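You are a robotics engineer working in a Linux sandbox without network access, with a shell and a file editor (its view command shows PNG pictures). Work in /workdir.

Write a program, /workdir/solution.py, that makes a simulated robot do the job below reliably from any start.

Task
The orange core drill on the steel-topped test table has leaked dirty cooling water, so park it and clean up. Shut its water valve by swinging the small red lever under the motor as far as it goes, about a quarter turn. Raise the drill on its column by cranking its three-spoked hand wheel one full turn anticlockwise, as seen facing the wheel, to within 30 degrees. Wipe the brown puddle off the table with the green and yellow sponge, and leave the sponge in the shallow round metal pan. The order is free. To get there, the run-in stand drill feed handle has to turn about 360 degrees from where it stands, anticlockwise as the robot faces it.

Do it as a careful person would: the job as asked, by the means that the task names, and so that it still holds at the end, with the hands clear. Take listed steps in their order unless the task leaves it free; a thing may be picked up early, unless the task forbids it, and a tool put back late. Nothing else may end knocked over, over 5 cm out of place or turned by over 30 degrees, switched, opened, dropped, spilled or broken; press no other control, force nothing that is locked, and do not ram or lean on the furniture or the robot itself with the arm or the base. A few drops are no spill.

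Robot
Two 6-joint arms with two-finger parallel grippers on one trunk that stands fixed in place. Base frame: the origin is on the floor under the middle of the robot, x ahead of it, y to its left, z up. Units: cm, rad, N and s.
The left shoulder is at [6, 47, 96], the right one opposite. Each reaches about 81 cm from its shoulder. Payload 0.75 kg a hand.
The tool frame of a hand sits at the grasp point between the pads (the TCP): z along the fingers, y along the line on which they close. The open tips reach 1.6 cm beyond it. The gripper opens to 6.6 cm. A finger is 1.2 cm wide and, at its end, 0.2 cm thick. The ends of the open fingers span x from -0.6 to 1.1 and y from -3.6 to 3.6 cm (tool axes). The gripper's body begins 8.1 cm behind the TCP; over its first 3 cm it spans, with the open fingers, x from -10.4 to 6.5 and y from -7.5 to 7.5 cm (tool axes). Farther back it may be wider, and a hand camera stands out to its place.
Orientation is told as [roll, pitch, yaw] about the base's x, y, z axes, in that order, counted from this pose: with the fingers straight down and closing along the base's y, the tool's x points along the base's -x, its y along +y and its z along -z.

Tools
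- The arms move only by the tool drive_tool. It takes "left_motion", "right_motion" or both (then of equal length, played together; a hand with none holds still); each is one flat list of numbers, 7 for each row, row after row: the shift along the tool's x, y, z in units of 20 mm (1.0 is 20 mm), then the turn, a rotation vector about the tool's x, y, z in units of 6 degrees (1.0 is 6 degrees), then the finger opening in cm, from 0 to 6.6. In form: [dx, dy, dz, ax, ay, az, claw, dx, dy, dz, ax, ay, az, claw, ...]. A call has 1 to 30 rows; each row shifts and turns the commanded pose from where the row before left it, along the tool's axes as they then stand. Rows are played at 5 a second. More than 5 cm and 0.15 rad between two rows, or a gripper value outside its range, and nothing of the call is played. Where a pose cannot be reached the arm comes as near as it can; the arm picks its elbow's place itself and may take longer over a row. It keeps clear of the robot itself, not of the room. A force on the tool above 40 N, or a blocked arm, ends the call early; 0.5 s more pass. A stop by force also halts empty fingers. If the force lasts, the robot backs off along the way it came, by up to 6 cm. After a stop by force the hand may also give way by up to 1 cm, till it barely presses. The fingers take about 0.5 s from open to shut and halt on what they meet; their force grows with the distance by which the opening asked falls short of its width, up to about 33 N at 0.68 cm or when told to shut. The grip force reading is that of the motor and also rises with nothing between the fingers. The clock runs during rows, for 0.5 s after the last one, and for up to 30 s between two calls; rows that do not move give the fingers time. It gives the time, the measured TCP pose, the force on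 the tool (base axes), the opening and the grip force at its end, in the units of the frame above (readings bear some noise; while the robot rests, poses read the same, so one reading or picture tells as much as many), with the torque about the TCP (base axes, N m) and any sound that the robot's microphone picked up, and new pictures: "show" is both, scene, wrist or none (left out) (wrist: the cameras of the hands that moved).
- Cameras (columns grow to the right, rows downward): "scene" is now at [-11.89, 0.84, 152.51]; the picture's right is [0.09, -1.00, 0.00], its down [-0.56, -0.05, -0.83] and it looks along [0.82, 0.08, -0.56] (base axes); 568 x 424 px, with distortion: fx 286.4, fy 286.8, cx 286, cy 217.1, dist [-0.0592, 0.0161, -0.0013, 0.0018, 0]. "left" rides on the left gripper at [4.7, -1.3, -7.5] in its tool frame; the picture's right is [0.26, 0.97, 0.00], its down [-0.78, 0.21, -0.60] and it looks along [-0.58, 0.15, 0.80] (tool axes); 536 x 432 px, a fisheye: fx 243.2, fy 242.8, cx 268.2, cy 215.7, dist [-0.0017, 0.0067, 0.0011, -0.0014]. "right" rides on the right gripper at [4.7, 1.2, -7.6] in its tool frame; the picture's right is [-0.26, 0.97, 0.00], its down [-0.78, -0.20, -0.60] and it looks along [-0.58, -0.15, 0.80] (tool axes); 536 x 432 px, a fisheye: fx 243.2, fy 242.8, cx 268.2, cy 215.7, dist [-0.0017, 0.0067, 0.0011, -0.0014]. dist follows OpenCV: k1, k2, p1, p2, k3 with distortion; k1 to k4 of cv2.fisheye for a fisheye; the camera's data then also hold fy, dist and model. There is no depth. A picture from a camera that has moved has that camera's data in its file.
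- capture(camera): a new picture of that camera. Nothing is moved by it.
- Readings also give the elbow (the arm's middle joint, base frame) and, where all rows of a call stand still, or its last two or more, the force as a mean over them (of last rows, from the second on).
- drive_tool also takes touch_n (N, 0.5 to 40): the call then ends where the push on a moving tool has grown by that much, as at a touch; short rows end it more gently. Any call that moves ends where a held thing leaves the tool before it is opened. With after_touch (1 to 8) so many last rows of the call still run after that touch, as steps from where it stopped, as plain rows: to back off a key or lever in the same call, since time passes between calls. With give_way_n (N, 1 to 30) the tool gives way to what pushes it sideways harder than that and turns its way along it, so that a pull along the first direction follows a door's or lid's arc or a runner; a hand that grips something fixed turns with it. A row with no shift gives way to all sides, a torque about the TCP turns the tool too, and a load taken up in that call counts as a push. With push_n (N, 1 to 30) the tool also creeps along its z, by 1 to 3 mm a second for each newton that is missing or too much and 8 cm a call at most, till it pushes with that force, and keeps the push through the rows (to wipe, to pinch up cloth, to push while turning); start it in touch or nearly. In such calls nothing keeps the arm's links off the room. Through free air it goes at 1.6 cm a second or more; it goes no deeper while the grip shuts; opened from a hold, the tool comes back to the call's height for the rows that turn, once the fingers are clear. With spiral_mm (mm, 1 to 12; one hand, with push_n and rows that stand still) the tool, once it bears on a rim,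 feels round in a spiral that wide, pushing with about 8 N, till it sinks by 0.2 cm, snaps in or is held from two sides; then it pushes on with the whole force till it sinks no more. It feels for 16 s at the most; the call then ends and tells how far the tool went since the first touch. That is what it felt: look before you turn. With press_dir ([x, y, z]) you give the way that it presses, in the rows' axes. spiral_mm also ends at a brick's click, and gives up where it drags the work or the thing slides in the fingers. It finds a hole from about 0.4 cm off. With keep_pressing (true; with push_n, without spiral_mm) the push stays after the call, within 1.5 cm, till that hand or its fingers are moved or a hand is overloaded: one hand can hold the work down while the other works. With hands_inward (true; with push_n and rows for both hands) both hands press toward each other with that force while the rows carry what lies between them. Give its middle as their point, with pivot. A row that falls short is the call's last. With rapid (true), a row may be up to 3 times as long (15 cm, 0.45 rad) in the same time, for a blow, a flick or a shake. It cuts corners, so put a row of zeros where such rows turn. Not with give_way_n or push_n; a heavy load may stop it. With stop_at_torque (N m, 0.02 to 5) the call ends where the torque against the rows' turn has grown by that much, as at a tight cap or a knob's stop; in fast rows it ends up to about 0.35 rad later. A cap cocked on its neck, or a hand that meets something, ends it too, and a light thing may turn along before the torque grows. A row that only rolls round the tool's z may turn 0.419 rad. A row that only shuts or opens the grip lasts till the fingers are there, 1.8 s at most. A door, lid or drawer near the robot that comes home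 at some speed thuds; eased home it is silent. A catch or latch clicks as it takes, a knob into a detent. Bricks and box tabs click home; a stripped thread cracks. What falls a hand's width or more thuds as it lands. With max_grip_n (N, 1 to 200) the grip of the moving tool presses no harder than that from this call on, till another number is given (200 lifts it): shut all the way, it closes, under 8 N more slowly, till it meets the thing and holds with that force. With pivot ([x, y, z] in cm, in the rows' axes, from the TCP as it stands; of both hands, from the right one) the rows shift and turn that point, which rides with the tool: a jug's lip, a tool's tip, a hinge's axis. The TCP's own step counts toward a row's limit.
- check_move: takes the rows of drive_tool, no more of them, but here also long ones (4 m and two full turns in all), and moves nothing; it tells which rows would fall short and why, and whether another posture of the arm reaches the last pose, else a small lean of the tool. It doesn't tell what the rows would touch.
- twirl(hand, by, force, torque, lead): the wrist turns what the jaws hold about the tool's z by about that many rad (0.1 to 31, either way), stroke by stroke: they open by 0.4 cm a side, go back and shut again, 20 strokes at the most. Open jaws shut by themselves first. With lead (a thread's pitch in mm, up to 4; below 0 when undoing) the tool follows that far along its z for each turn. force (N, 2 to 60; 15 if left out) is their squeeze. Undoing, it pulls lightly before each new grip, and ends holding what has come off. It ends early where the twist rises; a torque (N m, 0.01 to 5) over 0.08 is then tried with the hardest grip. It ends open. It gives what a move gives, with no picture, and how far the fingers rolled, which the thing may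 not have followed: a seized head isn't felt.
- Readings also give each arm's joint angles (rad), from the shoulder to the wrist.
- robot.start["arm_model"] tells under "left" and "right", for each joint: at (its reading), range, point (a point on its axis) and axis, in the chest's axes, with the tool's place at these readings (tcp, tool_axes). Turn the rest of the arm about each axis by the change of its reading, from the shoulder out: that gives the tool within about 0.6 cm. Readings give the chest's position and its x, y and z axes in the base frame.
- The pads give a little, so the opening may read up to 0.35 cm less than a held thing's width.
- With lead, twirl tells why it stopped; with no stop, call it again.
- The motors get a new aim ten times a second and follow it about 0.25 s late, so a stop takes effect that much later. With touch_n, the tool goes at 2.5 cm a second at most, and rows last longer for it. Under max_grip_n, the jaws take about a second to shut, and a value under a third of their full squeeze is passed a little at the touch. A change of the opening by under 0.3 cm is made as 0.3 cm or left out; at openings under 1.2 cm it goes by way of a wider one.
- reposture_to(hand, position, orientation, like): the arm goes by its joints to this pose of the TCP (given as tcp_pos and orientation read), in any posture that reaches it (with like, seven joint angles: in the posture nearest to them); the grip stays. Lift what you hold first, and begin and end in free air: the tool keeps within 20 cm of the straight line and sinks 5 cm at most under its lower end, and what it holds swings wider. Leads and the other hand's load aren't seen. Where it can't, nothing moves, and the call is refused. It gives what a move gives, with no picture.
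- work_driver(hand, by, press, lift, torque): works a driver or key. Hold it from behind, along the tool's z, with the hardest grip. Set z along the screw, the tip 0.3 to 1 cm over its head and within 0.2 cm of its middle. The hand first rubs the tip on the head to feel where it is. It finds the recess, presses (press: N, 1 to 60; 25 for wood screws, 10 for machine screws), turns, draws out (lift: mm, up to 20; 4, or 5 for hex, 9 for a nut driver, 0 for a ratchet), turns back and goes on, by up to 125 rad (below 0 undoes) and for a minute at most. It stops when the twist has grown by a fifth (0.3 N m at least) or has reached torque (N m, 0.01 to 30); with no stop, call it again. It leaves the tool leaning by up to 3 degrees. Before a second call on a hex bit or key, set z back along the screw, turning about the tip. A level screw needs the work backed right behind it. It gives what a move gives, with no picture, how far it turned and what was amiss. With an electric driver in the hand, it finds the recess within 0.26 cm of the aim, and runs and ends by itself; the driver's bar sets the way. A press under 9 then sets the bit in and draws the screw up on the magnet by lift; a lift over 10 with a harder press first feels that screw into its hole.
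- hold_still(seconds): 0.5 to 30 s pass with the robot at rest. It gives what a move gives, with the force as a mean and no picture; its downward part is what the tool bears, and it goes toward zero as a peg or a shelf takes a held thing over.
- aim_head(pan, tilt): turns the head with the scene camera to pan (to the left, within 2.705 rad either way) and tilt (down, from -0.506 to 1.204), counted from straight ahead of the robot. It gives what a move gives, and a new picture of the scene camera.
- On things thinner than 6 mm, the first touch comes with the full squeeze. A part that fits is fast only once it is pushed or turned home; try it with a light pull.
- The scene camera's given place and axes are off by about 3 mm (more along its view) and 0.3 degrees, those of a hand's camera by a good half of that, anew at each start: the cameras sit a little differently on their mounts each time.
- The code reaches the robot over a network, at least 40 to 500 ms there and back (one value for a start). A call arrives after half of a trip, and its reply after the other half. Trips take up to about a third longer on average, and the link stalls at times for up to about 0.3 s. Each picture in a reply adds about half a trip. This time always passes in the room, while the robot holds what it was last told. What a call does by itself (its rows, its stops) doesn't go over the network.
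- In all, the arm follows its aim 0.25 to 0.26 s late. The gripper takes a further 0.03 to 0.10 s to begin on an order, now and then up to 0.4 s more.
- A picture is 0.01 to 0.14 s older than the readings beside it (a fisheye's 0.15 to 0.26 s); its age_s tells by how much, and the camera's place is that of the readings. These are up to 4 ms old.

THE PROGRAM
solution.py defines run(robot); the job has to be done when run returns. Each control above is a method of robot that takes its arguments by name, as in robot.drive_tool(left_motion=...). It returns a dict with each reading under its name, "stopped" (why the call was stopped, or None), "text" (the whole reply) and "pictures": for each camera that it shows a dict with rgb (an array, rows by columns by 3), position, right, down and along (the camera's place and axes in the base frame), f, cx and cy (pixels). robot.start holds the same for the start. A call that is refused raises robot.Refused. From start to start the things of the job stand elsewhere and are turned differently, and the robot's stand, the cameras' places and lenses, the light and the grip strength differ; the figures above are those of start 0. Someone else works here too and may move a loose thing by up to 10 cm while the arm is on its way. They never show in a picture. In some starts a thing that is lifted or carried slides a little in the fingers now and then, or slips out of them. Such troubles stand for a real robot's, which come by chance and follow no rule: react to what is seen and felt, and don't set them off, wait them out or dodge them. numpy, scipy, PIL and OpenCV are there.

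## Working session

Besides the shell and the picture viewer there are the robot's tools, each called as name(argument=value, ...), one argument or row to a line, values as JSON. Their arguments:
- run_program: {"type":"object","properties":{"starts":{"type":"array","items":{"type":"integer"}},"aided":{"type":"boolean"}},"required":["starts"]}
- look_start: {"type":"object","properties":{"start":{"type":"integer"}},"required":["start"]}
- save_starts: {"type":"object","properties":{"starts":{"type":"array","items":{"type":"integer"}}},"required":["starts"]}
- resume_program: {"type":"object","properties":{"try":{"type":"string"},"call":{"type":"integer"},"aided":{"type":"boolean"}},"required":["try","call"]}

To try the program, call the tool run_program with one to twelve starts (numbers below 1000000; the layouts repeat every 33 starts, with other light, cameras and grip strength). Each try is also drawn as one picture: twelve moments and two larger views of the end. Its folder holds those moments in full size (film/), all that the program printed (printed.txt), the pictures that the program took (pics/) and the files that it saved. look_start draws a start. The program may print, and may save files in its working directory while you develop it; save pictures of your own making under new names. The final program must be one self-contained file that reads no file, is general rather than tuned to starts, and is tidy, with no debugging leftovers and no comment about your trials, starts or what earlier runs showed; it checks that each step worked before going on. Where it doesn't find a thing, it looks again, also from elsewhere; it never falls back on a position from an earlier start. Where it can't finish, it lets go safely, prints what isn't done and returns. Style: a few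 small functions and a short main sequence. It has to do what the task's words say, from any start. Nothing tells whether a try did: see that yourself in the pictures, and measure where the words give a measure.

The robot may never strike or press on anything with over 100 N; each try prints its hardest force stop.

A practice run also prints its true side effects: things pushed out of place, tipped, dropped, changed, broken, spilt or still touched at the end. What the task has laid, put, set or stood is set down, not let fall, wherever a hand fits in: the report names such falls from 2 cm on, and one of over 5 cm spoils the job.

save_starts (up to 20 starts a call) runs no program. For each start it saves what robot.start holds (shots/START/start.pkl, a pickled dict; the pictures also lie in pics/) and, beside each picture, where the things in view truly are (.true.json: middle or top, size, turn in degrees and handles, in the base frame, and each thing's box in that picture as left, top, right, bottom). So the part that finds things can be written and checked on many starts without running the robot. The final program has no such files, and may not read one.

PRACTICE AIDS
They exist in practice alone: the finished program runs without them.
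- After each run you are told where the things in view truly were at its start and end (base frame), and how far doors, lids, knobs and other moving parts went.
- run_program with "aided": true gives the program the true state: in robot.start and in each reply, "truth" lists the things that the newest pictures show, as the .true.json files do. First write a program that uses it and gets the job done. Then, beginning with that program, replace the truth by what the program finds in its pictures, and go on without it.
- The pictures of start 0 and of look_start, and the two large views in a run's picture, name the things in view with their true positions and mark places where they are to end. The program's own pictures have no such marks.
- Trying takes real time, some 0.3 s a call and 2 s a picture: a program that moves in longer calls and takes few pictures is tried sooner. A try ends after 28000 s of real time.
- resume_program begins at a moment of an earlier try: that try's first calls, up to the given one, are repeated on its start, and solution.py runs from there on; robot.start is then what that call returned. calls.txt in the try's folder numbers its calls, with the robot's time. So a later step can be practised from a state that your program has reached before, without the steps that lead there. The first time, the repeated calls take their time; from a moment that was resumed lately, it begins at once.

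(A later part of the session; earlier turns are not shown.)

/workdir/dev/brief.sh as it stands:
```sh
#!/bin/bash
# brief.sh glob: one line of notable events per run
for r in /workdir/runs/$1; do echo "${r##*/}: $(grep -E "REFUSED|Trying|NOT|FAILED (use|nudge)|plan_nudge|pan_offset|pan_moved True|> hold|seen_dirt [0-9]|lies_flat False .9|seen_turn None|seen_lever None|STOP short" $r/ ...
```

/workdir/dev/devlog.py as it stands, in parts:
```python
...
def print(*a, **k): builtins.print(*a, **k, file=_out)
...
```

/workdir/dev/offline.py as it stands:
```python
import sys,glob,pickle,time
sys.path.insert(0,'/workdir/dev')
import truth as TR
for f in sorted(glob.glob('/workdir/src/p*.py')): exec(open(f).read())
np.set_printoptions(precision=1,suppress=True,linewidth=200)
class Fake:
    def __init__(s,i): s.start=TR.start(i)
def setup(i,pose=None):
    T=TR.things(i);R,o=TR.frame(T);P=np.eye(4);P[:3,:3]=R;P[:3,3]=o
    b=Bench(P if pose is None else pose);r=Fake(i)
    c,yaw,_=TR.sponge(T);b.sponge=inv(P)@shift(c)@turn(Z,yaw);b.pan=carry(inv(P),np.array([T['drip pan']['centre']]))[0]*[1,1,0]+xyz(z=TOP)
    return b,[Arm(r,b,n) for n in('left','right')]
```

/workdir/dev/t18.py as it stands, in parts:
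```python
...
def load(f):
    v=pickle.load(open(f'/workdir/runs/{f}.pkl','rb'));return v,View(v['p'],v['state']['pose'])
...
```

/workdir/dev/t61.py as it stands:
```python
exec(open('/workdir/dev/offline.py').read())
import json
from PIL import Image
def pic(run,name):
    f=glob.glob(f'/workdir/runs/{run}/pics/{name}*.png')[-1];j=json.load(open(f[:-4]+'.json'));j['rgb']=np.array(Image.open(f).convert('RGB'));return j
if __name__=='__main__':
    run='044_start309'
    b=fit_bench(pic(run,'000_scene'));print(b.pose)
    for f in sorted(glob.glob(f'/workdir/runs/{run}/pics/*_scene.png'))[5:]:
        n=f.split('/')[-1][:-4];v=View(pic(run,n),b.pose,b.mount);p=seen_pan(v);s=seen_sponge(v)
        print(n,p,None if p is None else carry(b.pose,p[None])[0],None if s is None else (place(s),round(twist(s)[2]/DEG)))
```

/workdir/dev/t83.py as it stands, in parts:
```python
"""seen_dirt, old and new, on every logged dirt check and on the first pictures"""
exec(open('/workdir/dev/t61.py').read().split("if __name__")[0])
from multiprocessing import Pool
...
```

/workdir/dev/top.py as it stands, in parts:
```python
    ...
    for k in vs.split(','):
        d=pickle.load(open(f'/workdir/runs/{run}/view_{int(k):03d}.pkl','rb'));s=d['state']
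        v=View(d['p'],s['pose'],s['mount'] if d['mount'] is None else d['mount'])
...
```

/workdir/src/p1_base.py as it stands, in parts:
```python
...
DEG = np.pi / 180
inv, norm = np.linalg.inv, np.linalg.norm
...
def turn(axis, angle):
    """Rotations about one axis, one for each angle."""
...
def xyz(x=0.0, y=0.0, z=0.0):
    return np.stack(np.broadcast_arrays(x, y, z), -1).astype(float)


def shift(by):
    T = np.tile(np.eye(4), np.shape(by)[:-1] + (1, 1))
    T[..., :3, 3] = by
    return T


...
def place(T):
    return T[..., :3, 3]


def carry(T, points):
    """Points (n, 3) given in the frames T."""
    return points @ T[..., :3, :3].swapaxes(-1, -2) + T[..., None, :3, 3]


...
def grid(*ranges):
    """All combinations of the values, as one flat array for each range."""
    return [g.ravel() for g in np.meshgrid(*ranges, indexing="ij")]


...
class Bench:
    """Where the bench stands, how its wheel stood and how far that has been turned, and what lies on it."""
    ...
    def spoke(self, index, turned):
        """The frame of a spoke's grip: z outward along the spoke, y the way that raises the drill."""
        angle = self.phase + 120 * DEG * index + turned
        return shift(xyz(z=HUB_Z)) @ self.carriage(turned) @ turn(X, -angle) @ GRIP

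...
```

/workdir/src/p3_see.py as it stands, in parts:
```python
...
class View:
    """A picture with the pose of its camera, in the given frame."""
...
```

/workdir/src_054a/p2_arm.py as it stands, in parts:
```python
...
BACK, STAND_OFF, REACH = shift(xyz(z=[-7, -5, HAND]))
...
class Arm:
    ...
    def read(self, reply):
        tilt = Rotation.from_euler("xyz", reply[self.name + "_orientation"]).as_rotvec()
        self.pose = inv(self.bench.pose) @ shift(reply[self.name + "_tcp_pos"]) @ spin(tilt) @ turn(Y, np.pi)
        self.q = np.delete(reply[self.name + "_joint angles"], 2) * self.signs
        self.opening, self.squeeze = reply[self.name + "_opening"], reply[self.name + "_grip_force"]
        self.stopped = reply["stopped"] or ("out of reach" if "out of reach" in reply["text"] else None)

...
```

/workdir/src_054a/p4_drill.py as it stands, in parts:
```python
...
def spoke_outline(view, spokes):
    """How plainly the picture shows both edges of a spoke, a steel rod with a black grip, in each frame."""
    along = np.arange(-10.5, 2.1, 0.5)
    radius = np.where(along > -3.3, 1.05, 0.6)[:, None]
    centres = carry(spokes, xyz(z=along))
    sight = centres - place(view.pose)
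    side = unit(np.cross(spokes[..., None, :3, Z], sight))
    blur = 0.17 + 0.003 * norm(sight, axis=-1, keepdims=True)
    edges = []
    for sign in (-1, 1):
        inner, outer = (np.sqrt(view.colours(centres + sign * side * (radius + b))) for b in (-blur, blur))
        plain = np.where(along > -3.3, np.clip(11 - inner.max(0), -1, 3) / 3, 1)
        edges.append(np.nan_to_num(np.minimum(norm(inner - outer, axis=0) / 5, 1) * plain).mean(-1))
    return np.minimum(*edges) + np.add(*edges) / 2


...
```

View /workdir/pics/m.png

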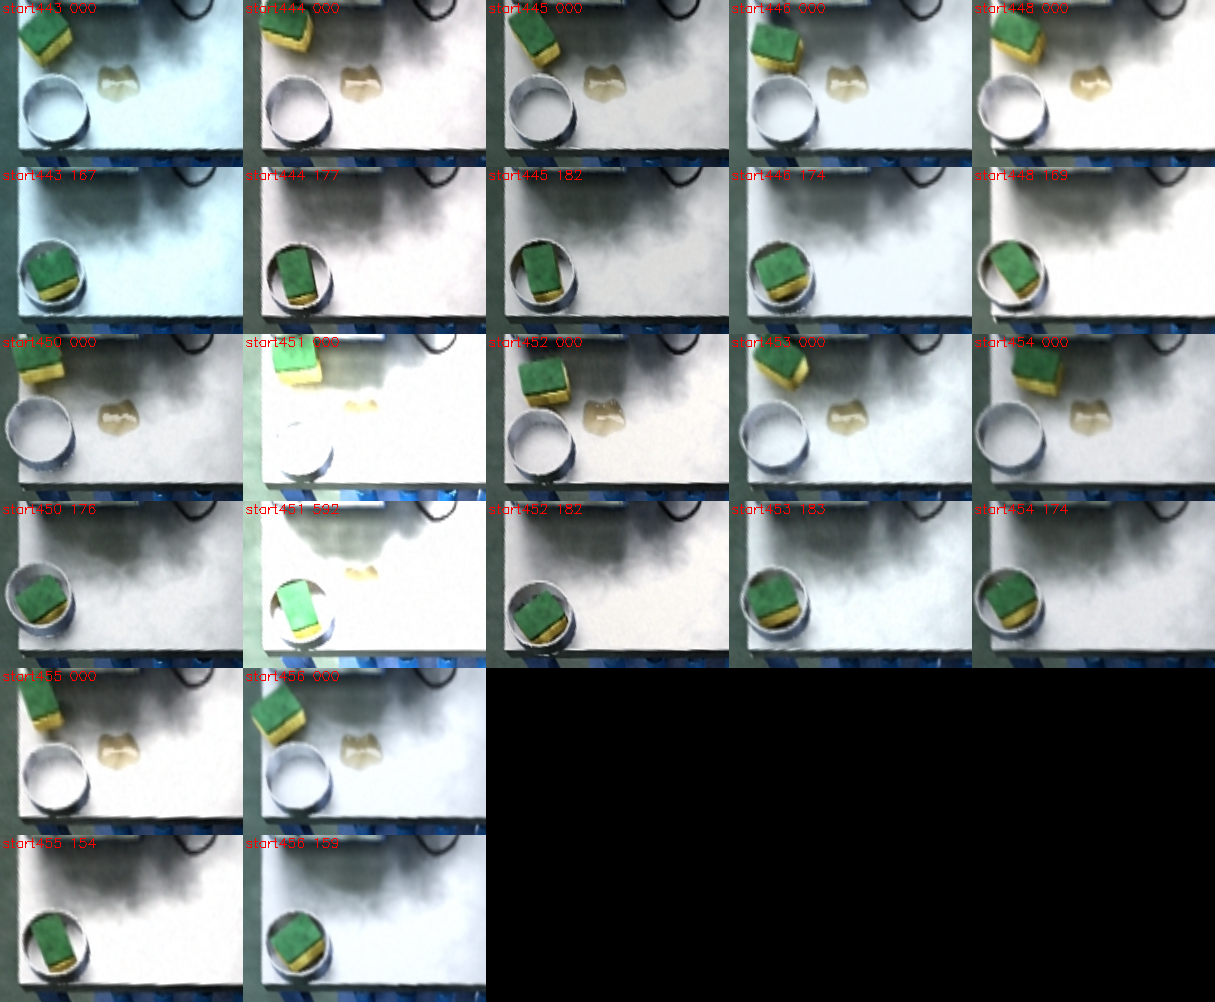

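run_program(
  starts=[451,1063,1055,1081],
)

```text
start 451: the program ran to its end; ended at 770 s after 464 calls; force stops 0; side effects: none; picture: runs/060_start451/film.png
truly, at the start (base frame, cm): run-in stand drill water valve middle [73.3, -32.5, 92.1], turned to 80.0 degrees (shut 0.0, open 80.0); run-in stand drill feed handle middle [66.2, -24.2, 108.5], turned to 0.1 degrees (shut 0.0, open 360.0); sponge middle [69.8, 28.9, 73.6]; drip pan middle [51.5, 28.0, 73.5], turned -90.0 degrees
truly, at the end (base frame, cm): run-in stand drill water valve middle [73.3, -30.9, 94.1], turned to 0.1 degrees (shut 0.0, open 80.0); run-in stand drill feed handle middle [66.2, -24.2, 108.3], turned to 6.5 degrees (shut 0.0, open 360.0); sponge middle [51.2, 27.8, 73.9]; drip pan middle [51.4, 27.8, 73.5], turned -90.0 degrees
truly, parts that move: run-in stand drill water valve turns from 0 (shut) to 80 (open) degrees: 80 at the start, -0 to 80 on the way, 0.1 at the end; run-in stand drill feed handle turns from 0 (shut) to 360 (open) degrees: 0.1 at the start, 0.1 to 6.5 on the way, 6.5 at the end; run-in stand drill switch turns from -25 (shut) to 25 (open) degrees: -25 at the start, -25 to -25 on the way, -25 at the end; run-in stand drill carriage slides from 0 (shut) to 260 (open) mm: -0 at the start, -1.6 to -0 on the way, -1.6 at the end; run-in stand drill carriage lock turns from 0 (shut) to 180 (open) degrees: 0 at the start, 0 to 0 on the way, 0 at the end; run-in stand drill spindle turns from 0 (shut) to 360 (open) degrees: 0 at the start, 0 to 0 on the way, 0 at the end; run-in stand volts dial turns from 0 (shut) to 180 (open) degrees: 0 at the start, 0 to 0 on the way, 0 at the end; run-in stand power switch turns from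 0 (shut) to 90 (open) degrees: 0 at the start, 0 to 0 on the way, 0 at the end

start 1063: the program ran to its end; ended at 285 s after 168 calls; force stops 0; side effects: none; picture: runs/060_start1063/film.png
truly, at the start (base frame, cm): run-in stand drill water valve middle [73.3, -32.5, 92.1], turned to 80.0 degrees (shut 0.0, open 80.0); run-in stand drill feed handle middle [66.2, -24.2, 108.5], turned to 0.1 degrees (shut 0.0, open 360.0); sponge middle [69.7, 30.9, 73.6]; drip pan middle [55.3, 28.3, 73.5], turned 90.0 degrees
truly, at the end (base frame, cm): run-in stand drill water valve middle [73.3, -30.9, 102.8], turned to 0.0 degrees (shut 0.0, open 80.0); run-in stand drill feed handle middle [66.2, -24.2, 117.0], turned to -348.6 degrees (shut 0.0, open 360.0); sponge middle [56.2, 28.1, 73.9]; drip pan middle [56.2, 28.8, 73.5], turned 94.0 degrees
truly, parts that move: run-in stand drill water valve turns from 0 (shut) to 80 (open) degrees: 80 at the start, -0 to 80 on the way, 0 at the end; run-in stand drill feed handle turns from 0 (shut) to 360 (open) degrees: 0.1 at the start, -349.3 to 0.2 on the way, -348.6 at the end; run-in stand drill carriage slides from 0 (shut) to 260 (open) mm: -0 at the start, -0.1 to 85.4 on the way, 85.2 at the end; run-in stand drill switch turns from -25 (shut) to 25 (open) degrees: -25 at the start, -25 to -25 on the way, -25 at the end; run-in stand drill carriage lock turns from 0 (shut) to 180 (open) degrees: 0 at the start, 0 to 0 on the way, -0 at the end; run-in stand drill spindle turns from 0 (shut) to 360 (open) degrees: 0 at the start, 0 to 0 on the way, 0 at the end; run-in stand volts dial turns from 0 (shut) to 180 (open) degrees: 0 at the start, 0 to 0 on the way, 0 at the end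; run-in stand power switch turns from 0 (shut) to 90 (open) degrees: 0 at the start, 0 to 0 on the way, 0 at the end

start 1055: the program ran to its end; ended at 244 s after 161 calls; force stops 0; side effects: none; picture: runs/060_start1055/film.png
truly, at the start (base frame, cm): run-in stand drill water valve middle [68.3, -32.5, 92.1], turned to 80.0 degrees (shut 0.0, open 80.0); run-in stand drill feed handle middle [61.2, -24.2, 108.5], turned to 0.1 degrees (shut 0.0, open 360.0); sponge middle [62.8, 27.4, 73.6]; drip pan middle [46.5, 28.0, 73.5], turned -90.0 degrees; run-in stand drill carriage middle [70.0, -31.3, 110.5], slid to -0.0 (shut 0.0, open 26.0)
truly, at the end (base frame, cm): run-in stand drill water valve middle [68.3, -30.9, 102.8], turned to 0.0 degrees (shut 0.0, open 80.0); run-in stand drill feed handle middle [61.2, -24.2, 117.0], turned to -347.2 degrees (shut 0.0, open 360.0); sponge middle [45.9, 26.9, 73.9]; drip pan middle [46.3, 28.1, 73.5], turned -90.0 degrees; run-in stand drill carriage middle [70.0, -31.3, 119.0], slid to 8.48 (shut 0.0, open 26.0); run-in stand drill spindle middle [70.0, -38.0, 96.5], turned to 0.0 degrees (shut 0.0, open 360.0)
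truly, parts that move: run-in stand drill water valve turns from 0 (shut) to 80 (open) degrees: 80 at the start, -0 to 80 on the way, 0 at the end; run-in stand drill feed handle turns from 0 (shut) to 360 (open) degrees: 0.1 at the start, -348.1 to 0.2 on the way, -347.2 at the end; run-in stand drill carriage slides from 0 (shut) to 260 (open) mm: -0 at the start, -0 to 85 on the way, 84.8 at the end; run-in stand drill switch turns from -25 (shut) to 25 (open) degrees: -25 at the start, -25 to -25 on the way, -25 at the end; run-in stand drill carriage lock turns from 0 (shut) to 180 (open) degrees: 0 at the start, 0 to 0 on the way, -0 at the end; run-in stand drill spindle turns from 0 (shut) to 360 (open) degrees: 0 at the start, 0 to 0 on the way, 0 at the end; run-in stand power switch turns from 0 (shut) to 90 (open) degrees: 0 at the start, 0 to 0 on the way, -0 at the end; run-in stand volts dial turns from 0 (shut) to 180 (open) degrees: 0 at the start, 0 to 0 on the way, 0 at the end

start 1081: the program ran to its end; ended at 243 s after 158 calls; force stops 0; side effects: none; picture: runs/060_start1081/film.png
truly, at the start (base frame, cm): run-in stand drill water valve middle [73.3, -32.5, 92.1], turned to 80.0 degrees (shut 0.0, open 80.0); run-in stand drill feed handle middle [66.2, -24.2, 108.5], turned to 0.1 degrees (shut 0.0, open 360.0); sponge middle [67.9, 25.9, 73.6]; drip pan middle [53.3, 31.6, 73.5], turned -5.0 degrees
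truly, at the end (base frame, cm): run-in stand drill water valve middle [73.3, -30.9, 102.7], turned to 0.0 degrees (shut 0.0, open 80.0); run-in stand drill feed handle middle [66.2, -24.2, 116.9], turned to -344.9 degrees (shut 0.0, open 360.0); sponge middle [53.3, 31.0, 73.9]; drip pan middle [53.3, 31.7, 73.5], turned -4.0 degrees
truly, parts that move: run-in stand drill water valve turns from 0 (shut) to 80 (open) degrees: 80 at the start, -0 to 80 on the way, 0 at the end; run-in stand drill feed handle turns from 0 (shut) to 360 (open) degrees: 0.1 at the start, -345.8 to 0.1 on the way, -344.9 at the end; run-in stand drill switch turns from -25 (shut) to 25 (open) degrees: -25 at the start, -25 to -25 on the way, -25 at the end; run-in stand drill carriage slides from 0 (shut) to 260 (open) mm: -0 at the start, -0 to 84.5 on the way, 84.3 at the end; run-in stand drill carriage lock turns from 0 (shut) to 180 (open) degrees: 0 at the start, 0 to 0 on the way, -0 at the end; run-in stand drill spindle turns from 0 (shut) to 360 (open) degrees: 0 at the start, 0 to 0 on the way, 0 at the end; run-in stand power switch turns from 0 (shut) to 90 (open) degrees: 0 at the start, 0 to 0 on the way, 0 at the end; run-in stand volts dial turns from 0 (shut) to 180 (open) degrees: 0 at the start, 0 to 0 on the way, 0 at the end
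```

```bash
cd /workdir; sed -n 1,40p runs/060_start451/log.txt | cut -c1-150; dev/brief.sh '060*' | cut -c1-300; grep -h -E "seen_puddle|seen_dirt" runs/060*/log.txt; cat > dev/t84.py <<'E'
"""t84.py run:view ...: hand views with the model's spoke drawn in"""
exec(open('/workdir/dev/t61.py').read().split("if __name__")[0])
ims=[]
def proj(v,P):
    p=v.picture;x=carry(inv(v.pose),P)
    return cv2.fisheye.projectPoints(x[None],np.zeros(3),np.zeros(3),np.array([[p['f'],0,p['cx']],[0,p['fy'],p['cy']],[0,0,1.]]),np.array(p['dist'],float))[0][0]
for a in sys.argv[1:]:
    run,k=a.split(':');d=pickle.load(open(f'/workdir/runs/{run}/view_{int(k):03d}.pkl','rb'))
    b=Bench(np.eye(4));vars(b).update(d['state']);v=View(d['p'],b.pose,d['mount']);im=d['p']['rgb'].copy()
    for i in range(3):
        for y in(-1.05,1.05):
            uv=proj(v,carry(b.spoke(i,b.turned),xyz(0,y,np.arange(-3.3,2.6,0.4))))
            for u in uv: cv2.circle(im,tuple(np.int32(u)),1,(0,255,0),-1)
        cv2.circle(im,tuple(np.int32(proj(v,place(b.spoke(i,b.turned))[None])[0])),3,(255,0,0),-1)
    cv2.putText(im,a,(2,424),0,0.45,(255,0,0),1);ims.append(im)
while len(ims)%3: ims.append(ims[0]*0)
Image.fromarray(np.vstack([np.hstack(ims[k:k+3]) for k in range(0,len(ims),3)])).save('/workdir/pics/m.png')
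E
python3 dev/t84.py 060_start451:2 060_start451:4 060_start1063:2 060_start1055:2 060_start1081:2 053_start451:2
```

```text
   > seen_turn 0.5
   > seen_puddle None
      view 1 scene scene_view<raise_drill<carry_out 
   > seen_turn -0.0
  4.2 r travel<stroke<rais n1 [-23.7  -7.4 121.2] lag [0.1 0.1 0.5] F [-5 -2  0] op 6.6/0 [ 9 -9 90 36 48  5]  
  7.8 r travel<stroke<rais n1 [-18.8 -18.  111.8] lag [0.  0.1 0.5] F [-8 -7 -2] op 6.6/0 [ 28  12  89 108 -74  17]  
  9.3 r travel<stroke<rais n1 [-16.9 -10.  103.8] lag [0.3 0.3 0.6] F [-13  -9  -1] op 6.6/0 [ 35  24  83 114 -74  24]  
 10.5 r travel<stroke<rais n1 [-16.4  -8.2 104. ] lag [0.3 0.3 0.8] F [-14 -10  -2] op 6.6/0 [ 36  25  80 114 -74  25]  
      view 2 right hand_view<stroke<raise_drill<carry_out 
   > seen_turn 4.5
 13.6 r move<stroke<raise_ n6 [-11.7 -12.8 102.6] lag [ 0.4 -0.   0.9] F [-16  -8  -1] op 6.6/0 [ 29  30  76 110 -69  23]  
 15.6 r grip<stroke<raise_ n3 [-11.6 -12.6 102.4] lag [ 0.3 -0.2  1.1] F [-13  -5  -1] op 1.6/2 [ 29  30  76 110 -69  23]  
 16.8 r crank<stroke<raise n1 [-11.7 -12.6 102.3] lag [ 0.1 -0.   1.1] F [-14  -9  -2] op 1.6/0 [ 29  30  76 111 -69  22]  
 18.9 r grip<stroke<raise_ n3 [-11.7 -12.6 102.2] lag [ 0.1 -0.   1.1] F [-10  -5  -2] op 6.5/0 [ 29  30  76 111 -69  22]  
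 20.9 r stroke<raise_drill n5 [-15.8  -7.9 104. ] lag [-0.4 -0.2  2.3] F [17 11 -2] op 6.5/0 [ 36  28  76 113 -77  22]  
      view 3 scene scene_view<raise_drill<carry_out 
   > seen_turn 1.0
 23.0 r travel<stroke<rais n1 [-16.   -7.7 102.7] lag [-0.2 -0.3  2.2] F [16 13  0] op 6.5/0 [ 36  28  78 114 -75  24]  
 24.5 r move<stroke<raise_ n2 [-16.3  -8.  104.8] lag [-0.2 -0.4  2.3] F [14 11 -1] op 6.5/0 [ 36  25  78 114 -75  25]  
      view 4 right hand_view<stroke<raise_drill<carry_out 
   > seen_turn 6.9
 27.6 r move<stroke<raise_ n7 [-11.8 -13.2 103.2] lag [ 0.3 -0.1  0.9] F [-16  -7   0] op 6.5/0 [ 29  30  77 108 -70  23]  
 29.5 r grip<stroke<raise_ n3 [-11.7 -13.2 103.3] lag [ 0.2 -0.1  0.8] F [-2  0  2] op 1.6/0 [ 29  30  77 108 -69  23]  
 30.7 r crank<stroke<raise n1 [-11.7 -13.3 103.2] lag [0.  0.  1.1] F [-15  -8  -3] op 1.6/0 [ 29  30  76 109 -70  21]  
 32.7 r grip<stroke<raise_ n3 [-11.7 -13.2 103.2] lag [ 0.  -0.   1.1] F [-12  -8  -1] op 6.6/0 [ 29  30  76 109 -70  21]  
 34.8 r stroke<raise_drill n5 [-15.8  -8.4 104.5] lag [-0.5 -0.2  2.3] F [16 11 -1] op 6.6/0 [ 36  28  77 110 -77  21]  
      view 5 scene scene_view<raise_drill<carry_out 
   > seen_turn -2.1
 37.0 r travel<stroke<rais n1 [-16.   -7.4 102.3] lag [-0.2 -0.3  2.2] F [17 13 -1] op 6.6/0 [ 36  27  78 116 -74  25]  
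 38.5 r move<stroke<raise_ n2 [-16.2  -7.6 104.2] lag [-0.2 -0.4  2.5] F [ 6  6 -4] op 6.6/0 [ 36  25  78 116 -73  26]  
      view 6 right hand_view<stroke<raise_drill<carry_out 
   > seen_turn 6.9
 41.7 r move<stroke<raise_ n7 [-11.8 -13.4 103.2] lag [0.3 0.  0.8] F [-16  -8   0] op 6.6/0 [ 29  30  77 108 -70  23]  
 43.5 r grip<stroke<raise_ n3 [-11.7 -13.3 103.3] lag [ 0.2 -0.1  0.8] F [-16  -9  -1] op 1.6/0 [ 29  30  77 108 -70  23]  
 44.8 r crank<stroke<raise n1 [-11.8 -13.3 103.2] lag [ 0.1 -0.   1.1] F [-14  -8  -2] op 1.6/0 [ 29  30  76 108 -70  21]  
 46.8 r grip<stroke<raise_ n3 [-11.8 -13.3 103.2] lag [ 0.1 -0.   1.1] F [-12  -8  -2] op 6.6/0 [ 29  30  76 109 -70  21]  
 48.8 r stroke<raise_drill n5 [-15.8  -8.5 104.5] lag [-0.5 -0.2  2.3] F [14  8 -2] op 6.6/0 [ 36  28  77 110 -78  21]  
      view 7 scene scene_view<raise_drill<carry_out 
   > seen_turn -2.1
 51.0 r travel<stroke<rais n1 [-16.   -7.4 102.4] lag [-0.2 -0.3  2.1] F [15 13  0] op 6.6/0 [ 36  27  78 116 -74  26]  
060_start1055: hold -0.32;nudge;hold 0.47;pan [0.2 0. 0. ];
060_start1063: hold -0.72;nudge;hold 0.45;pan [ 0.5 -0.2 0. ];
060_start1081: hold -0.72;nudge;hold 0.58;pan [-0.2 -0.8 0. ];
060_start451: hold -0.72;nudge;hold 0.63;pan [2. 0.8 0. ];pan [ 0.5 -0.2 -0. ];lies_flat False (9);NOT DONE: could not raise the drill: the hand wheel has turned -5 degrees instead of 360.;
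   > seen_puddle None
   > seen_puddle None
   > seen_puddle None
   > seen_puddle None
   > seen_puddle 2737
   > seen_dirt None
   > seen_dirt None
   > seen_puddle None
   > seen_puddle None
   > seen_puddle None
   > seen_puddle None
   > seen_puddle 2316
   > seen_dirt None
   > seen_dirt None
   > seen_puddle None
   > seen_puddle None
   > seen_puddle None
   > seen_puddle None
   > seen_puddle 2592
   > seen_dirt None
   > seen_dirt None
   > seen_puddle None
   > seen_puddle None
   > seen_puddle None
   > seen_puddle None
   > seen_puddle 2744
   > seen_dirt None
   > seen_dirt None
```

View /workdir/pics/m.png

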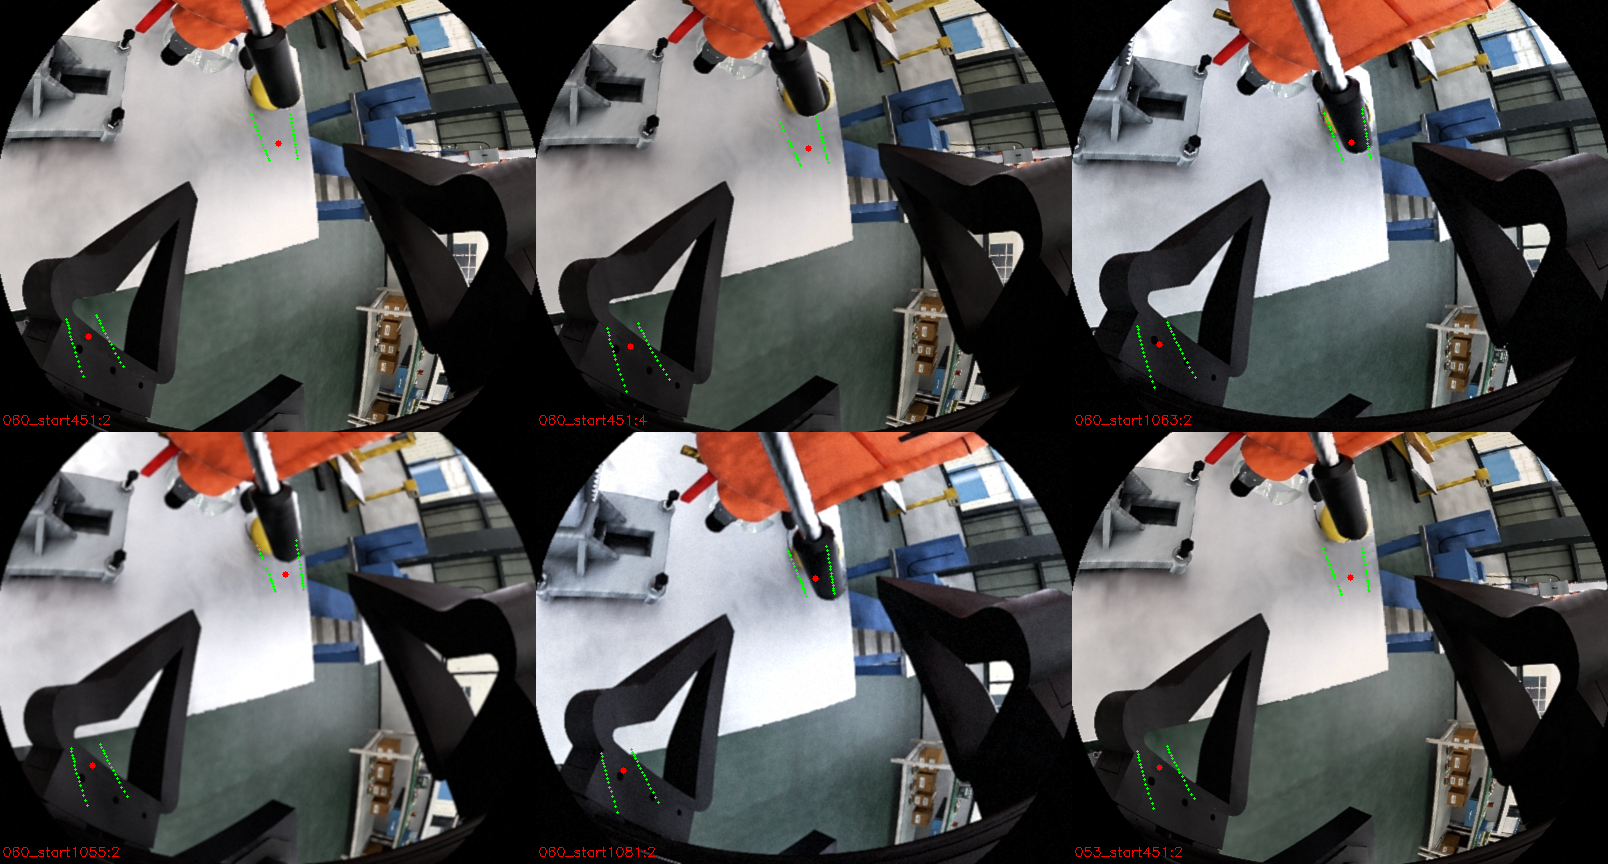

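```bash
cd /workdir; cat > dev/t85.py <<'E'
exec(open('/workdir/dev/t61.py').read().split("if __name__")[0])
from multiprocessing import Pool
def fit(f):
    d=pickle.load(open(f,'rb'))
    if not d['who'].startswith('hand_view<stroke'): return None
    b=Bench(np.eye(4));vars(b).update(d['state']);v=View(d['p'],b.pose,d['mount'])
    tcp=place(d['pose']@inv(BACK));i=np.argmin([norm(place(b.spoke(i,b.turned))-tcp) for i in range(3)])
    ang,aside,s=grid(b.turned+np.arange(-8,8,.5)*DEG,np.arange(-1.6,1.7,.4),np.arange(-4,4.6,.5))
    m=spoke_outline(v,shift(s[:,None]*d['pose'][:3,X])@b.spoke(i,ang)@shift(xyz(y=aside)))
    k=m.argmax();m0=np.where(s==0,m,-9);k0=m0.argmax()
    prof=[m[s==x].max() for x in np.unique(s)]
    return f[14:],round(b.turned/DEG),s[k],m[k],m[k0],((ang+aside/15.5)[k]-b.turned)/DEG,((ang+aside/15.5)[k0]-b.turned)/DEG,prof
if __name__=='__main__':
    for run in('053_start451','060_start451'):
        print(run,place(pickle.load(open(f'/workdir/runs/{run}/view_002.pkl','rb'))['state']['pose']),'true [75 -24.2]')
    fs=[f for f in sorted(glob.glob('/workdir/runs/049*/view_0[01]?.pkl')+glob.glob('/workdir/runs/05[13]*/view_0[01]?.pkl')+glob.glob('/workdir/runs/060*/view_0[01]?.pkl')) if 'start451' not in f or int(f[-7:-4])<7]
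    res=[r for r in Pool(2).map(fit,fs) if r];pickle.dump(res,open('/workdir/dev/t85.pkl','wb'))
    runs={}
    for r in res: runs.setdefault(r[0].split('/')[0],[]).append('%d: s%+.1f m%.2f/%.2f a%+.0f/%+.0f'%r[1:7])
    for k,v in runs.items(): print(k[4:],' | '.join(v))
E
time python3 dev/t85.py
```

```text
053_start451 [ 73.3 -23.8   0. ] true [75 -24.2]
060_start451 [ 73.6 -23.6   0. ] true [75 -24.2]
start270 0: s+0.0 m1.10/1.10 a+8/+8 | 118: s-0.5 m1.32/1.16 a+7/+7 | 238: s+0.0 m1.40/1.40 a-6/-6
start309 0: s+0.0 m1.66/1.66 a-0/-0 | 123: s-0.5 m1.65/1.65 a-1/-1 | 243: s-0.5 m1.74/1.74 a-1/-1
start400 0: s+0.0 m1.81/1.81 a+1/+1 | 114: s+0.0 m1.89/1.89 a+2/+2 | 230: s-0.5 m1.95/1.81 a+1/+1
start401 0: s+0.5 m1.63/1.58 a-1/-1 | 120: s+0.0 m1.70/1.70 a-0/-0 | 239: s+0.0 m1.77/1.77 a-1/-1
start403 0: s+2.0 m1.25/1.03 a-0/-2 | 113: s+1.0 m1.64/1.30 a-1/-0 | 232: s+1.0 m1.75/1.36 a-2/-1
start404 0: s+0.0 m1.65/1.65 a-1/-1 | 117: s+0.0 m1.78/1.78 a-2/-2 | 233: s+0.0 m1.86/1.86 a-0/-0
start405 0: s+1.5 m1.39/1.00 a-1/+0 | 119: s+1.5 m1.43/1.00 a-2/-4 | 236: s+2.0 m1.37/1.00 a-1/-3
start406 0: s+0.0 m1.43/1.43 a-2/-2 | 124: s-0.5 m1.65/1.58 a-3/-3 | 244: s+0.5 m1.45/1.41 a-3/-3
start429 0: s-1.0 m1.52/1.49 a-0/-0 | 124: s-1.5 m1.69/1.55 a-1/+0 | 246: s-1.5 m1.87/1.59 a-2/-2
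start431 0: s+1.0 m1.57/1.27 a+0/+0 | 118: s+1.0 m1.64/1.57 a-4/-4 | 235: s+0.0 m1.74/1.74 a-2/-2
start435 0: s+0.0 m1.17/1.17 a+7/+7 | 118: s-4.0 m1.19/1.06 a+10/+9 | 238: s-0.5 m1.58/1.54 a+5/+5
start440 0: s+1.0 m1.64/1.51 a+1/+1 | 110: s+0.5 m1.92/1.89 a+0/+1 | 224: s+0.0 m1.89/1.89 a+1/+1
start441 0: s-0.5 m1.59/1.53 a-1/-1 | 123: s-1.0 m1.76/1.53 a-2/-2 | 245: s-1.0 m1.76/1.72 a-2/-2
start442 0: s+2.5 m1.35/1.03 a-1/-2 | 120: s+2.0 m1.61/1.05 a-4/-0 | 237: s+2.0 m1.41/1.05 a-1/-5
start447 0: s+1.0 m1.71/1.47 a+0/+1 | 118: s+1.5 m1.52/1.20 a-0/+0 | 238: s+0.5 m1.64/1.30 a-1/-1
start449 0: s+0.0 m1.59/1.59 a-3/-3 | 125: s+0.5 m1.61/1.53 a-3/-3 | 243: s+0.5 m1.60/1.53 a-2/-2
start457 0: s+1.0 m1.59/1.19 a-1/-1 | 117: s+1.0 m1.66/1.31 a-2/-3 | 233: s+0.5 m1.82/1.76 a-3/-3
start468 0: s+2.0 m1.58/1.13 a+1/+0 | 110: s+1.5 m1.58/1.30 a+1/+2 | 212: s+0.5 m1.65/1.54 a+3/+2 | 245: s-1.0 m1.67/1.55 a+6/+6
start443 0: s-0.5 m1.56/1.54 a+2/+2 | 116: s-0.5 m1.85/1.73 a+1/+1 | 233: s-0.5 m1.85/1.70 a-2/-1
start444 0: s+1.5 m1.33/1.04 a-0/-4 | 114: s+1.0 m1.50/1.17 a-1/-1 | 233: s+1.0 m1.72/1.52 a-2/-1
start445 -1: s+1.0 m1.64/1.29 a+1/+1 | 113: s+1.0 m1.80/1.50 a-0/-0 | 230: s+1.5 m1.72/1.51 a+0/+1
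start446 0: s+0.5 m1.63/1.58 a+2/+3 | 110: s+0.0 m1.83/1.83 a+0/+0 | 221: s+0.0 m1.81/1.81 a+4/+4
start448 0: s+1.5 m1.32/1.23 a+2/+3 | 126: s+1.5 m1.30/1.16 a+2/-1 | 249: s-1.5 m1.35/1.31 a+3/+2
start450 -1: s+0.0 m1.45/1.45 a-1/-1 | 127: s+0.0 m1.89/1.89 a-2/-2 | 251: s-0.5 m1.63/1.60 a-2/-2
start451 0: s-4.0 m1.01/0.88 a+9/+1 | 2: s-4.0 m1.10/0.89 a+8/+3 | 2: s-4.0 m1.05/0.90 a+8/+3
start452 0: s+0.0 m1.69/1.69 a+3/+3 | 109: s+0.0 m1.90/1.90 a+0/+0 | 220: s-0.5 m1.85/1.83 a+4/+5
start453 0: s-1.5 m1.63/1.45 a-1/-1 | 138: s-0.5 m1.45/1.44 a-6/-6 | 263: s-1.5 m1.28/1.13 a-11/-10
start454 0: s+0.0 m1.76/1.76 a+1/+1 | 110: s+0.0 m1.84/1.84 a+1/+1 | 225: s+0.0 m1.86/1.86 a+0/+0
start455 0: s+0.0 m1.53/1.53 a-1/-1 | 129: s-1.5 m1.54/1.39 a-4/-4 | 252: s-2.0 m1.33/1.28 a+1/-0
start456 1: s+0.5 m1.41/1.20 a+1/+1 | 115: s+0.5 m1.80/1.76 a-2/-2 | 230: s+0.0 m1.89/1.89 a-2/-2
start1055 0: s+3.0 m1.22/0.92 a+1/-0 | 111: s+3.0 m1.28/0.96 a-0/-0 | 227: s+2.5 m1.54/1.07 a+0/-1
start1063 0: s+1.0 m1.58/1.25 a+1/+1 | 111: s+1.0 m1.77/1.56 a-0/+0 | 228: s+1.0 m1.74/1.57 a-2/-1
start1081 0: s+1.0 m1.59/1.46 a+1/+1 | 109: s+0.5 m1.86/1.80 a-0/+0 | 225: s+0.5 m1.91/1.84 a+0/+0
start451 0: s-3.0 m0.94/0.80 a+11/+4 | 1: s+4.0 m1.19/0.89 a+2/+6 | -2: s+2.0 m0.97/0.92 a+2/+9
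real	0m5.217s
user	0m7.526s
sys	0m2.130s
```

```bash
cd /workdir; cat > dev/t86.py <<'E'
exec(open('/workdir/dev/t61.py').read().split("if __name__")[0])
from multiprocessing import Pool
exec(open('/workdir/src/p4_drill.py').read().replace("np.arange(-10.5, 2.1, 0.5)","np.arange(FROM, 2.1, 0.5)"))
def fit(f):
    global FROM
    d=pickle.load(open(f,'rb'))
    if not d['who'].startswith('hand_view<stroke'): return None
    b=Bench(np.eye(4));vars(b).update(d['state']);v=View(d['p'],b.pose,d['mount'])
    tcp=place(d['pose']@inv(BACK));i=np.argmin([norm(place(b.spoke(i,b.turned))-tcp) for i in range(3)])
    sp=b.spoke(i,b.turned);out=[]
    s,y,roll=grid(np.arange(-3,5.6,.5),np.arange(-3.6,3.7,.2),np.arange(-12,13,3)*DEG)
    for FROM in(-10.5,-7.5,-5.5):
        m=spoke_outline(v,shift(s[:,None]*d['pose'][:3,X])@sp@shift(xyz(y=y))@turn(X,roll))
        k=m.argmax();far=(abs(s-s[k])>2)|(abs(y-y[k])>1)
        out.append((s[k],y[k],roll[k]/DEG,m[k],m[far].max()))
    return f[14:],round(b.turned/DEG),np.array(out)
if __name__=='__main__':
    fs=[f for f in sorted(glob.glob('/workdir/runs/04[4-9]*/view_0[01]?.pkl')+glob.glob('/workdir/runs/05[13]*/view_0[01]?.pkl')+glob.glob('/workdir/runs/060*/view_0[01]?.pkl')) if 'start451' not in f or int(f[-7:-4])<7]
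    res=[r for r in Pool(2).map(fit,fs) if r];pickle.dump(res,open('/workdir/dev/t86.pkl','wb'))
    A=np.array([r[2] for r in res]);print(len(A))
    for k in range(3): print('best',np.percentile(A[:,k,3],[0,5,50]).round(2).tolist(),'margin',np.percentile(A[:,k,3]-A[:,k,4],[0,5,25,50]).round(2).tolist(),'roll',np.percentile(A[:,k,2],[0,5,50,95,100]))
    for r in res:
        if np.ptp(r[2][:,0])>1 or np.ptp(r[2][:,1])>.5 or (r[2][1,3]-r[2][1,4])<0.15 or r[2][1,0]>2.6: print(r[0],r[1],' | '.join('s%+.1f y%+.1f r%+.0f m%.2f/%.2f'%tuple(x) for x in r[2]))
E
time python3 dev/t86.py
```

```text
106
best [0.88, 1.03, 1.56] margin [0.0, 0.03, 0.21, 0.37] roll [-6. -6.  0.  9. 12.]
best [1.14, 1.25, 1.71] margin [0.0, 0.08, 0.3, 0.49] roll [-12.  -6.   0.   6.  12.]
best [1.27, 1.39, 1.74] margin [0.0, 0.13, 0.38, 0.55] roll [-9.  -6.   0.   8.2 12. ]
045_start309/view_004.pkl 123 s+0.0 y-0.4 r+3 m1.68/1.27 | s-0.5 y-1.0 r+12 m1.65/1.42 | s+0.0 y-0.8 r+9 m1.66/1.19
045_start309/view_006.pkl 243 s+0.0 y+0.0 r+0 m1.51/1.35 | s+0.0 y-0.2 r+3 m1.68/1.49 | s+1.0 y-1.2 r+3 m1.71/1.67
049_start270/view_006.pkl 238 s-0.5 y-1.4 r+3 m1.28/1.27 | s+3.0 y+0.2 r-6 m1.37/1.36 | s+0.0 y-1.4 r+6 m1.39/1.34
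049_start309/view_004.pkl 123 s-0.5 y-0.8 r+9 m1.49/1.28 | s-0.5 y-1.0 r+12 m1.59/1.44 | s+0.0 y-0.4 r-3 m1.63/1.22
049_start309/view_006.pkl 243 s-1.0 y-0.4 r+3 m1.65/1.34 | s+0.5 y-0.2 r+3 m1.73/1.44 | s+0.0 y-0.2 r+3 m1.81/1.44
049_start403/view_002.pkl 0 s+1.5 y+0.0 r-3 m1.18/1.09 | s+2.5 y-0.2 r+0 m1.48/1.05 | s+3.0 y-0.2 r+0 m1.44/1.19
049_start406/view_006.pkl 244 s-0.5 y-0.8 r+3 m1.25/1.24 | s+1.0 y-2.0 r+6 m1.45/1.39 | s+1.0 y-2.0 r+6 m1.64/1.36
051_start435/view_004.pkl 118 s-3.0 y+3.0 r-6 m1.02/1.02 | s-1.0 y+2.4 r-3 m1.24/1.06 | s+0.0 y+2.4 r-3 m1.43/1.18
051_start442/view_002.pkl 0 s+3.0 y-0.4 r+0 m1.24/1.02 | s+3.0 y-0.4 r+0 m1.61/1.04 | s+2.0 y-0.2 r-3 m1.72/1.22
053_start448/view_002.pkl 0 s+0.0 y+0.8 r-6 m1.23/1.12 | s+0.5 y+0.8 r-9 m1.21/1.06 | s+0.5 y+0.4 r+6 m1.27/0.94
053_start448/view_004.pkl 126 s+0.0 y-0.2 r+9 m1.31/1.28 | s+1.5 y+0.6 r+0 m1.36/1.29 | s+2.0 y-0.4 r+0 m1.44/1.23
053_start448/view_006.pkl 249 s-0.5 y-0.4 r+9 m1.40/1.33 | s-0.5 y-0.6 r+12 m1.45/1.43 | s-0.5 y-0.6 r+12 m1.41/1.40
053_start450/view_006.pkl 251 s-0.5 y-0.6 r+0 m1.42/1.34 | s-2.0 y-3.0 r+12 m1.43/1.43 | s-0.5 y-0.8 r+0 m1.61/1.49
053_start451/view_002.pkl 0 s+5.0 y+0.6 r-3 m0.88/0.85 | s+5.0 y+0.6 r-3 m1.15/0.95 | s+5.0 y+0.6 r-3 m1.43/1.04
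053_start451/view_004.pkl 2 s+4.5 y+0.2 r-3 m0.99/0.90 | s+4.5 y+0.2 r-3 m1.28/1.02 | s+4.5 y+0.2 r-3 m1.61/1.02
053_start451/view_006.pkl 2 s-3.0 y+2.6 r+6 m0.93/0.91 | s+5.0 y+0.0 r+0 m1.14/1.04 | s+5.0 y+0.0 r+0 m1.42/1.00
053_start455/view_004.pkl 129 s-1.0 y-1.4 r+9 m1.62/1.42 | s-1.0 y-1.4 r+9 m1.64/1.55 | s-1.0 y-1.4 r+12 m1.63/1.53
053_start455/view_006.pkl 252 s-0.5 y-0.8 r+12 m1.31/1.24 | s-0.5 y+0.6 r-12 m1.35/1.27 | s+0.0 y+1.2 r+9 m1.34/1.30
060_start1055/view_002.pkl 0 s+3.0 y+0.4 r+0 m1.22/0.98 | s+3.0 y+0.4 r+0 m1.59/1.02 | s+3.0 y+0.4 r+0 m1.83/1.04
060_start1055/view_004.pkl 111 s+3.0 y-0.2 r+0 m1.28/1.00 | s+3.0 y-0.2 r+0 m1.67/1.25 | s+3.0 y-0.2 r+0 m1.83/1.24
060_start1055/view_006.pkl 227 s+2.5 y+0.0 r-3 m1.49/1.04 | s+3.0 y+0.0 r-3 m1.84/1.13 | s+3.0 y+0.0 r-3 m1.82/1.05
060_start451/view_002.pkl 0 s+4.5 y+0.8 r-6 m0.91/0.88 | s+4.5 y+0.8 r-6 m1.18/0.94 | s+4.5 y+0.8 r-6 m1.47/1.11
060_start451/view_004.pkl 1 s+4.0 y+0.6 r-3 m1.20/0.93 | s+4.0 y+0.6 r-3 m1.56/0.97 | s+4.0 y+0.6 r-3 m1.79/0.95
060_start451/view_006.pkl -2 s-0.5 y+2.4 r-3 m0.97/0.92 | s+4.5 y+1.2 r-6 m1.17/1.02 | s+4.5 y+1.2 r-6 m1.44/0.88
real	0m13.556s
user	0m20.302s
sys	0m5.709s
```

```bash
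cd /workdir; python3 dev/t84.py 053_start448:4 053_start448:6 053_start455:6 049_start270:6 045_start309:6 049_start406:6 053_start450:6 053_start455:4 051_start435:4
```

```text
(no output)
```

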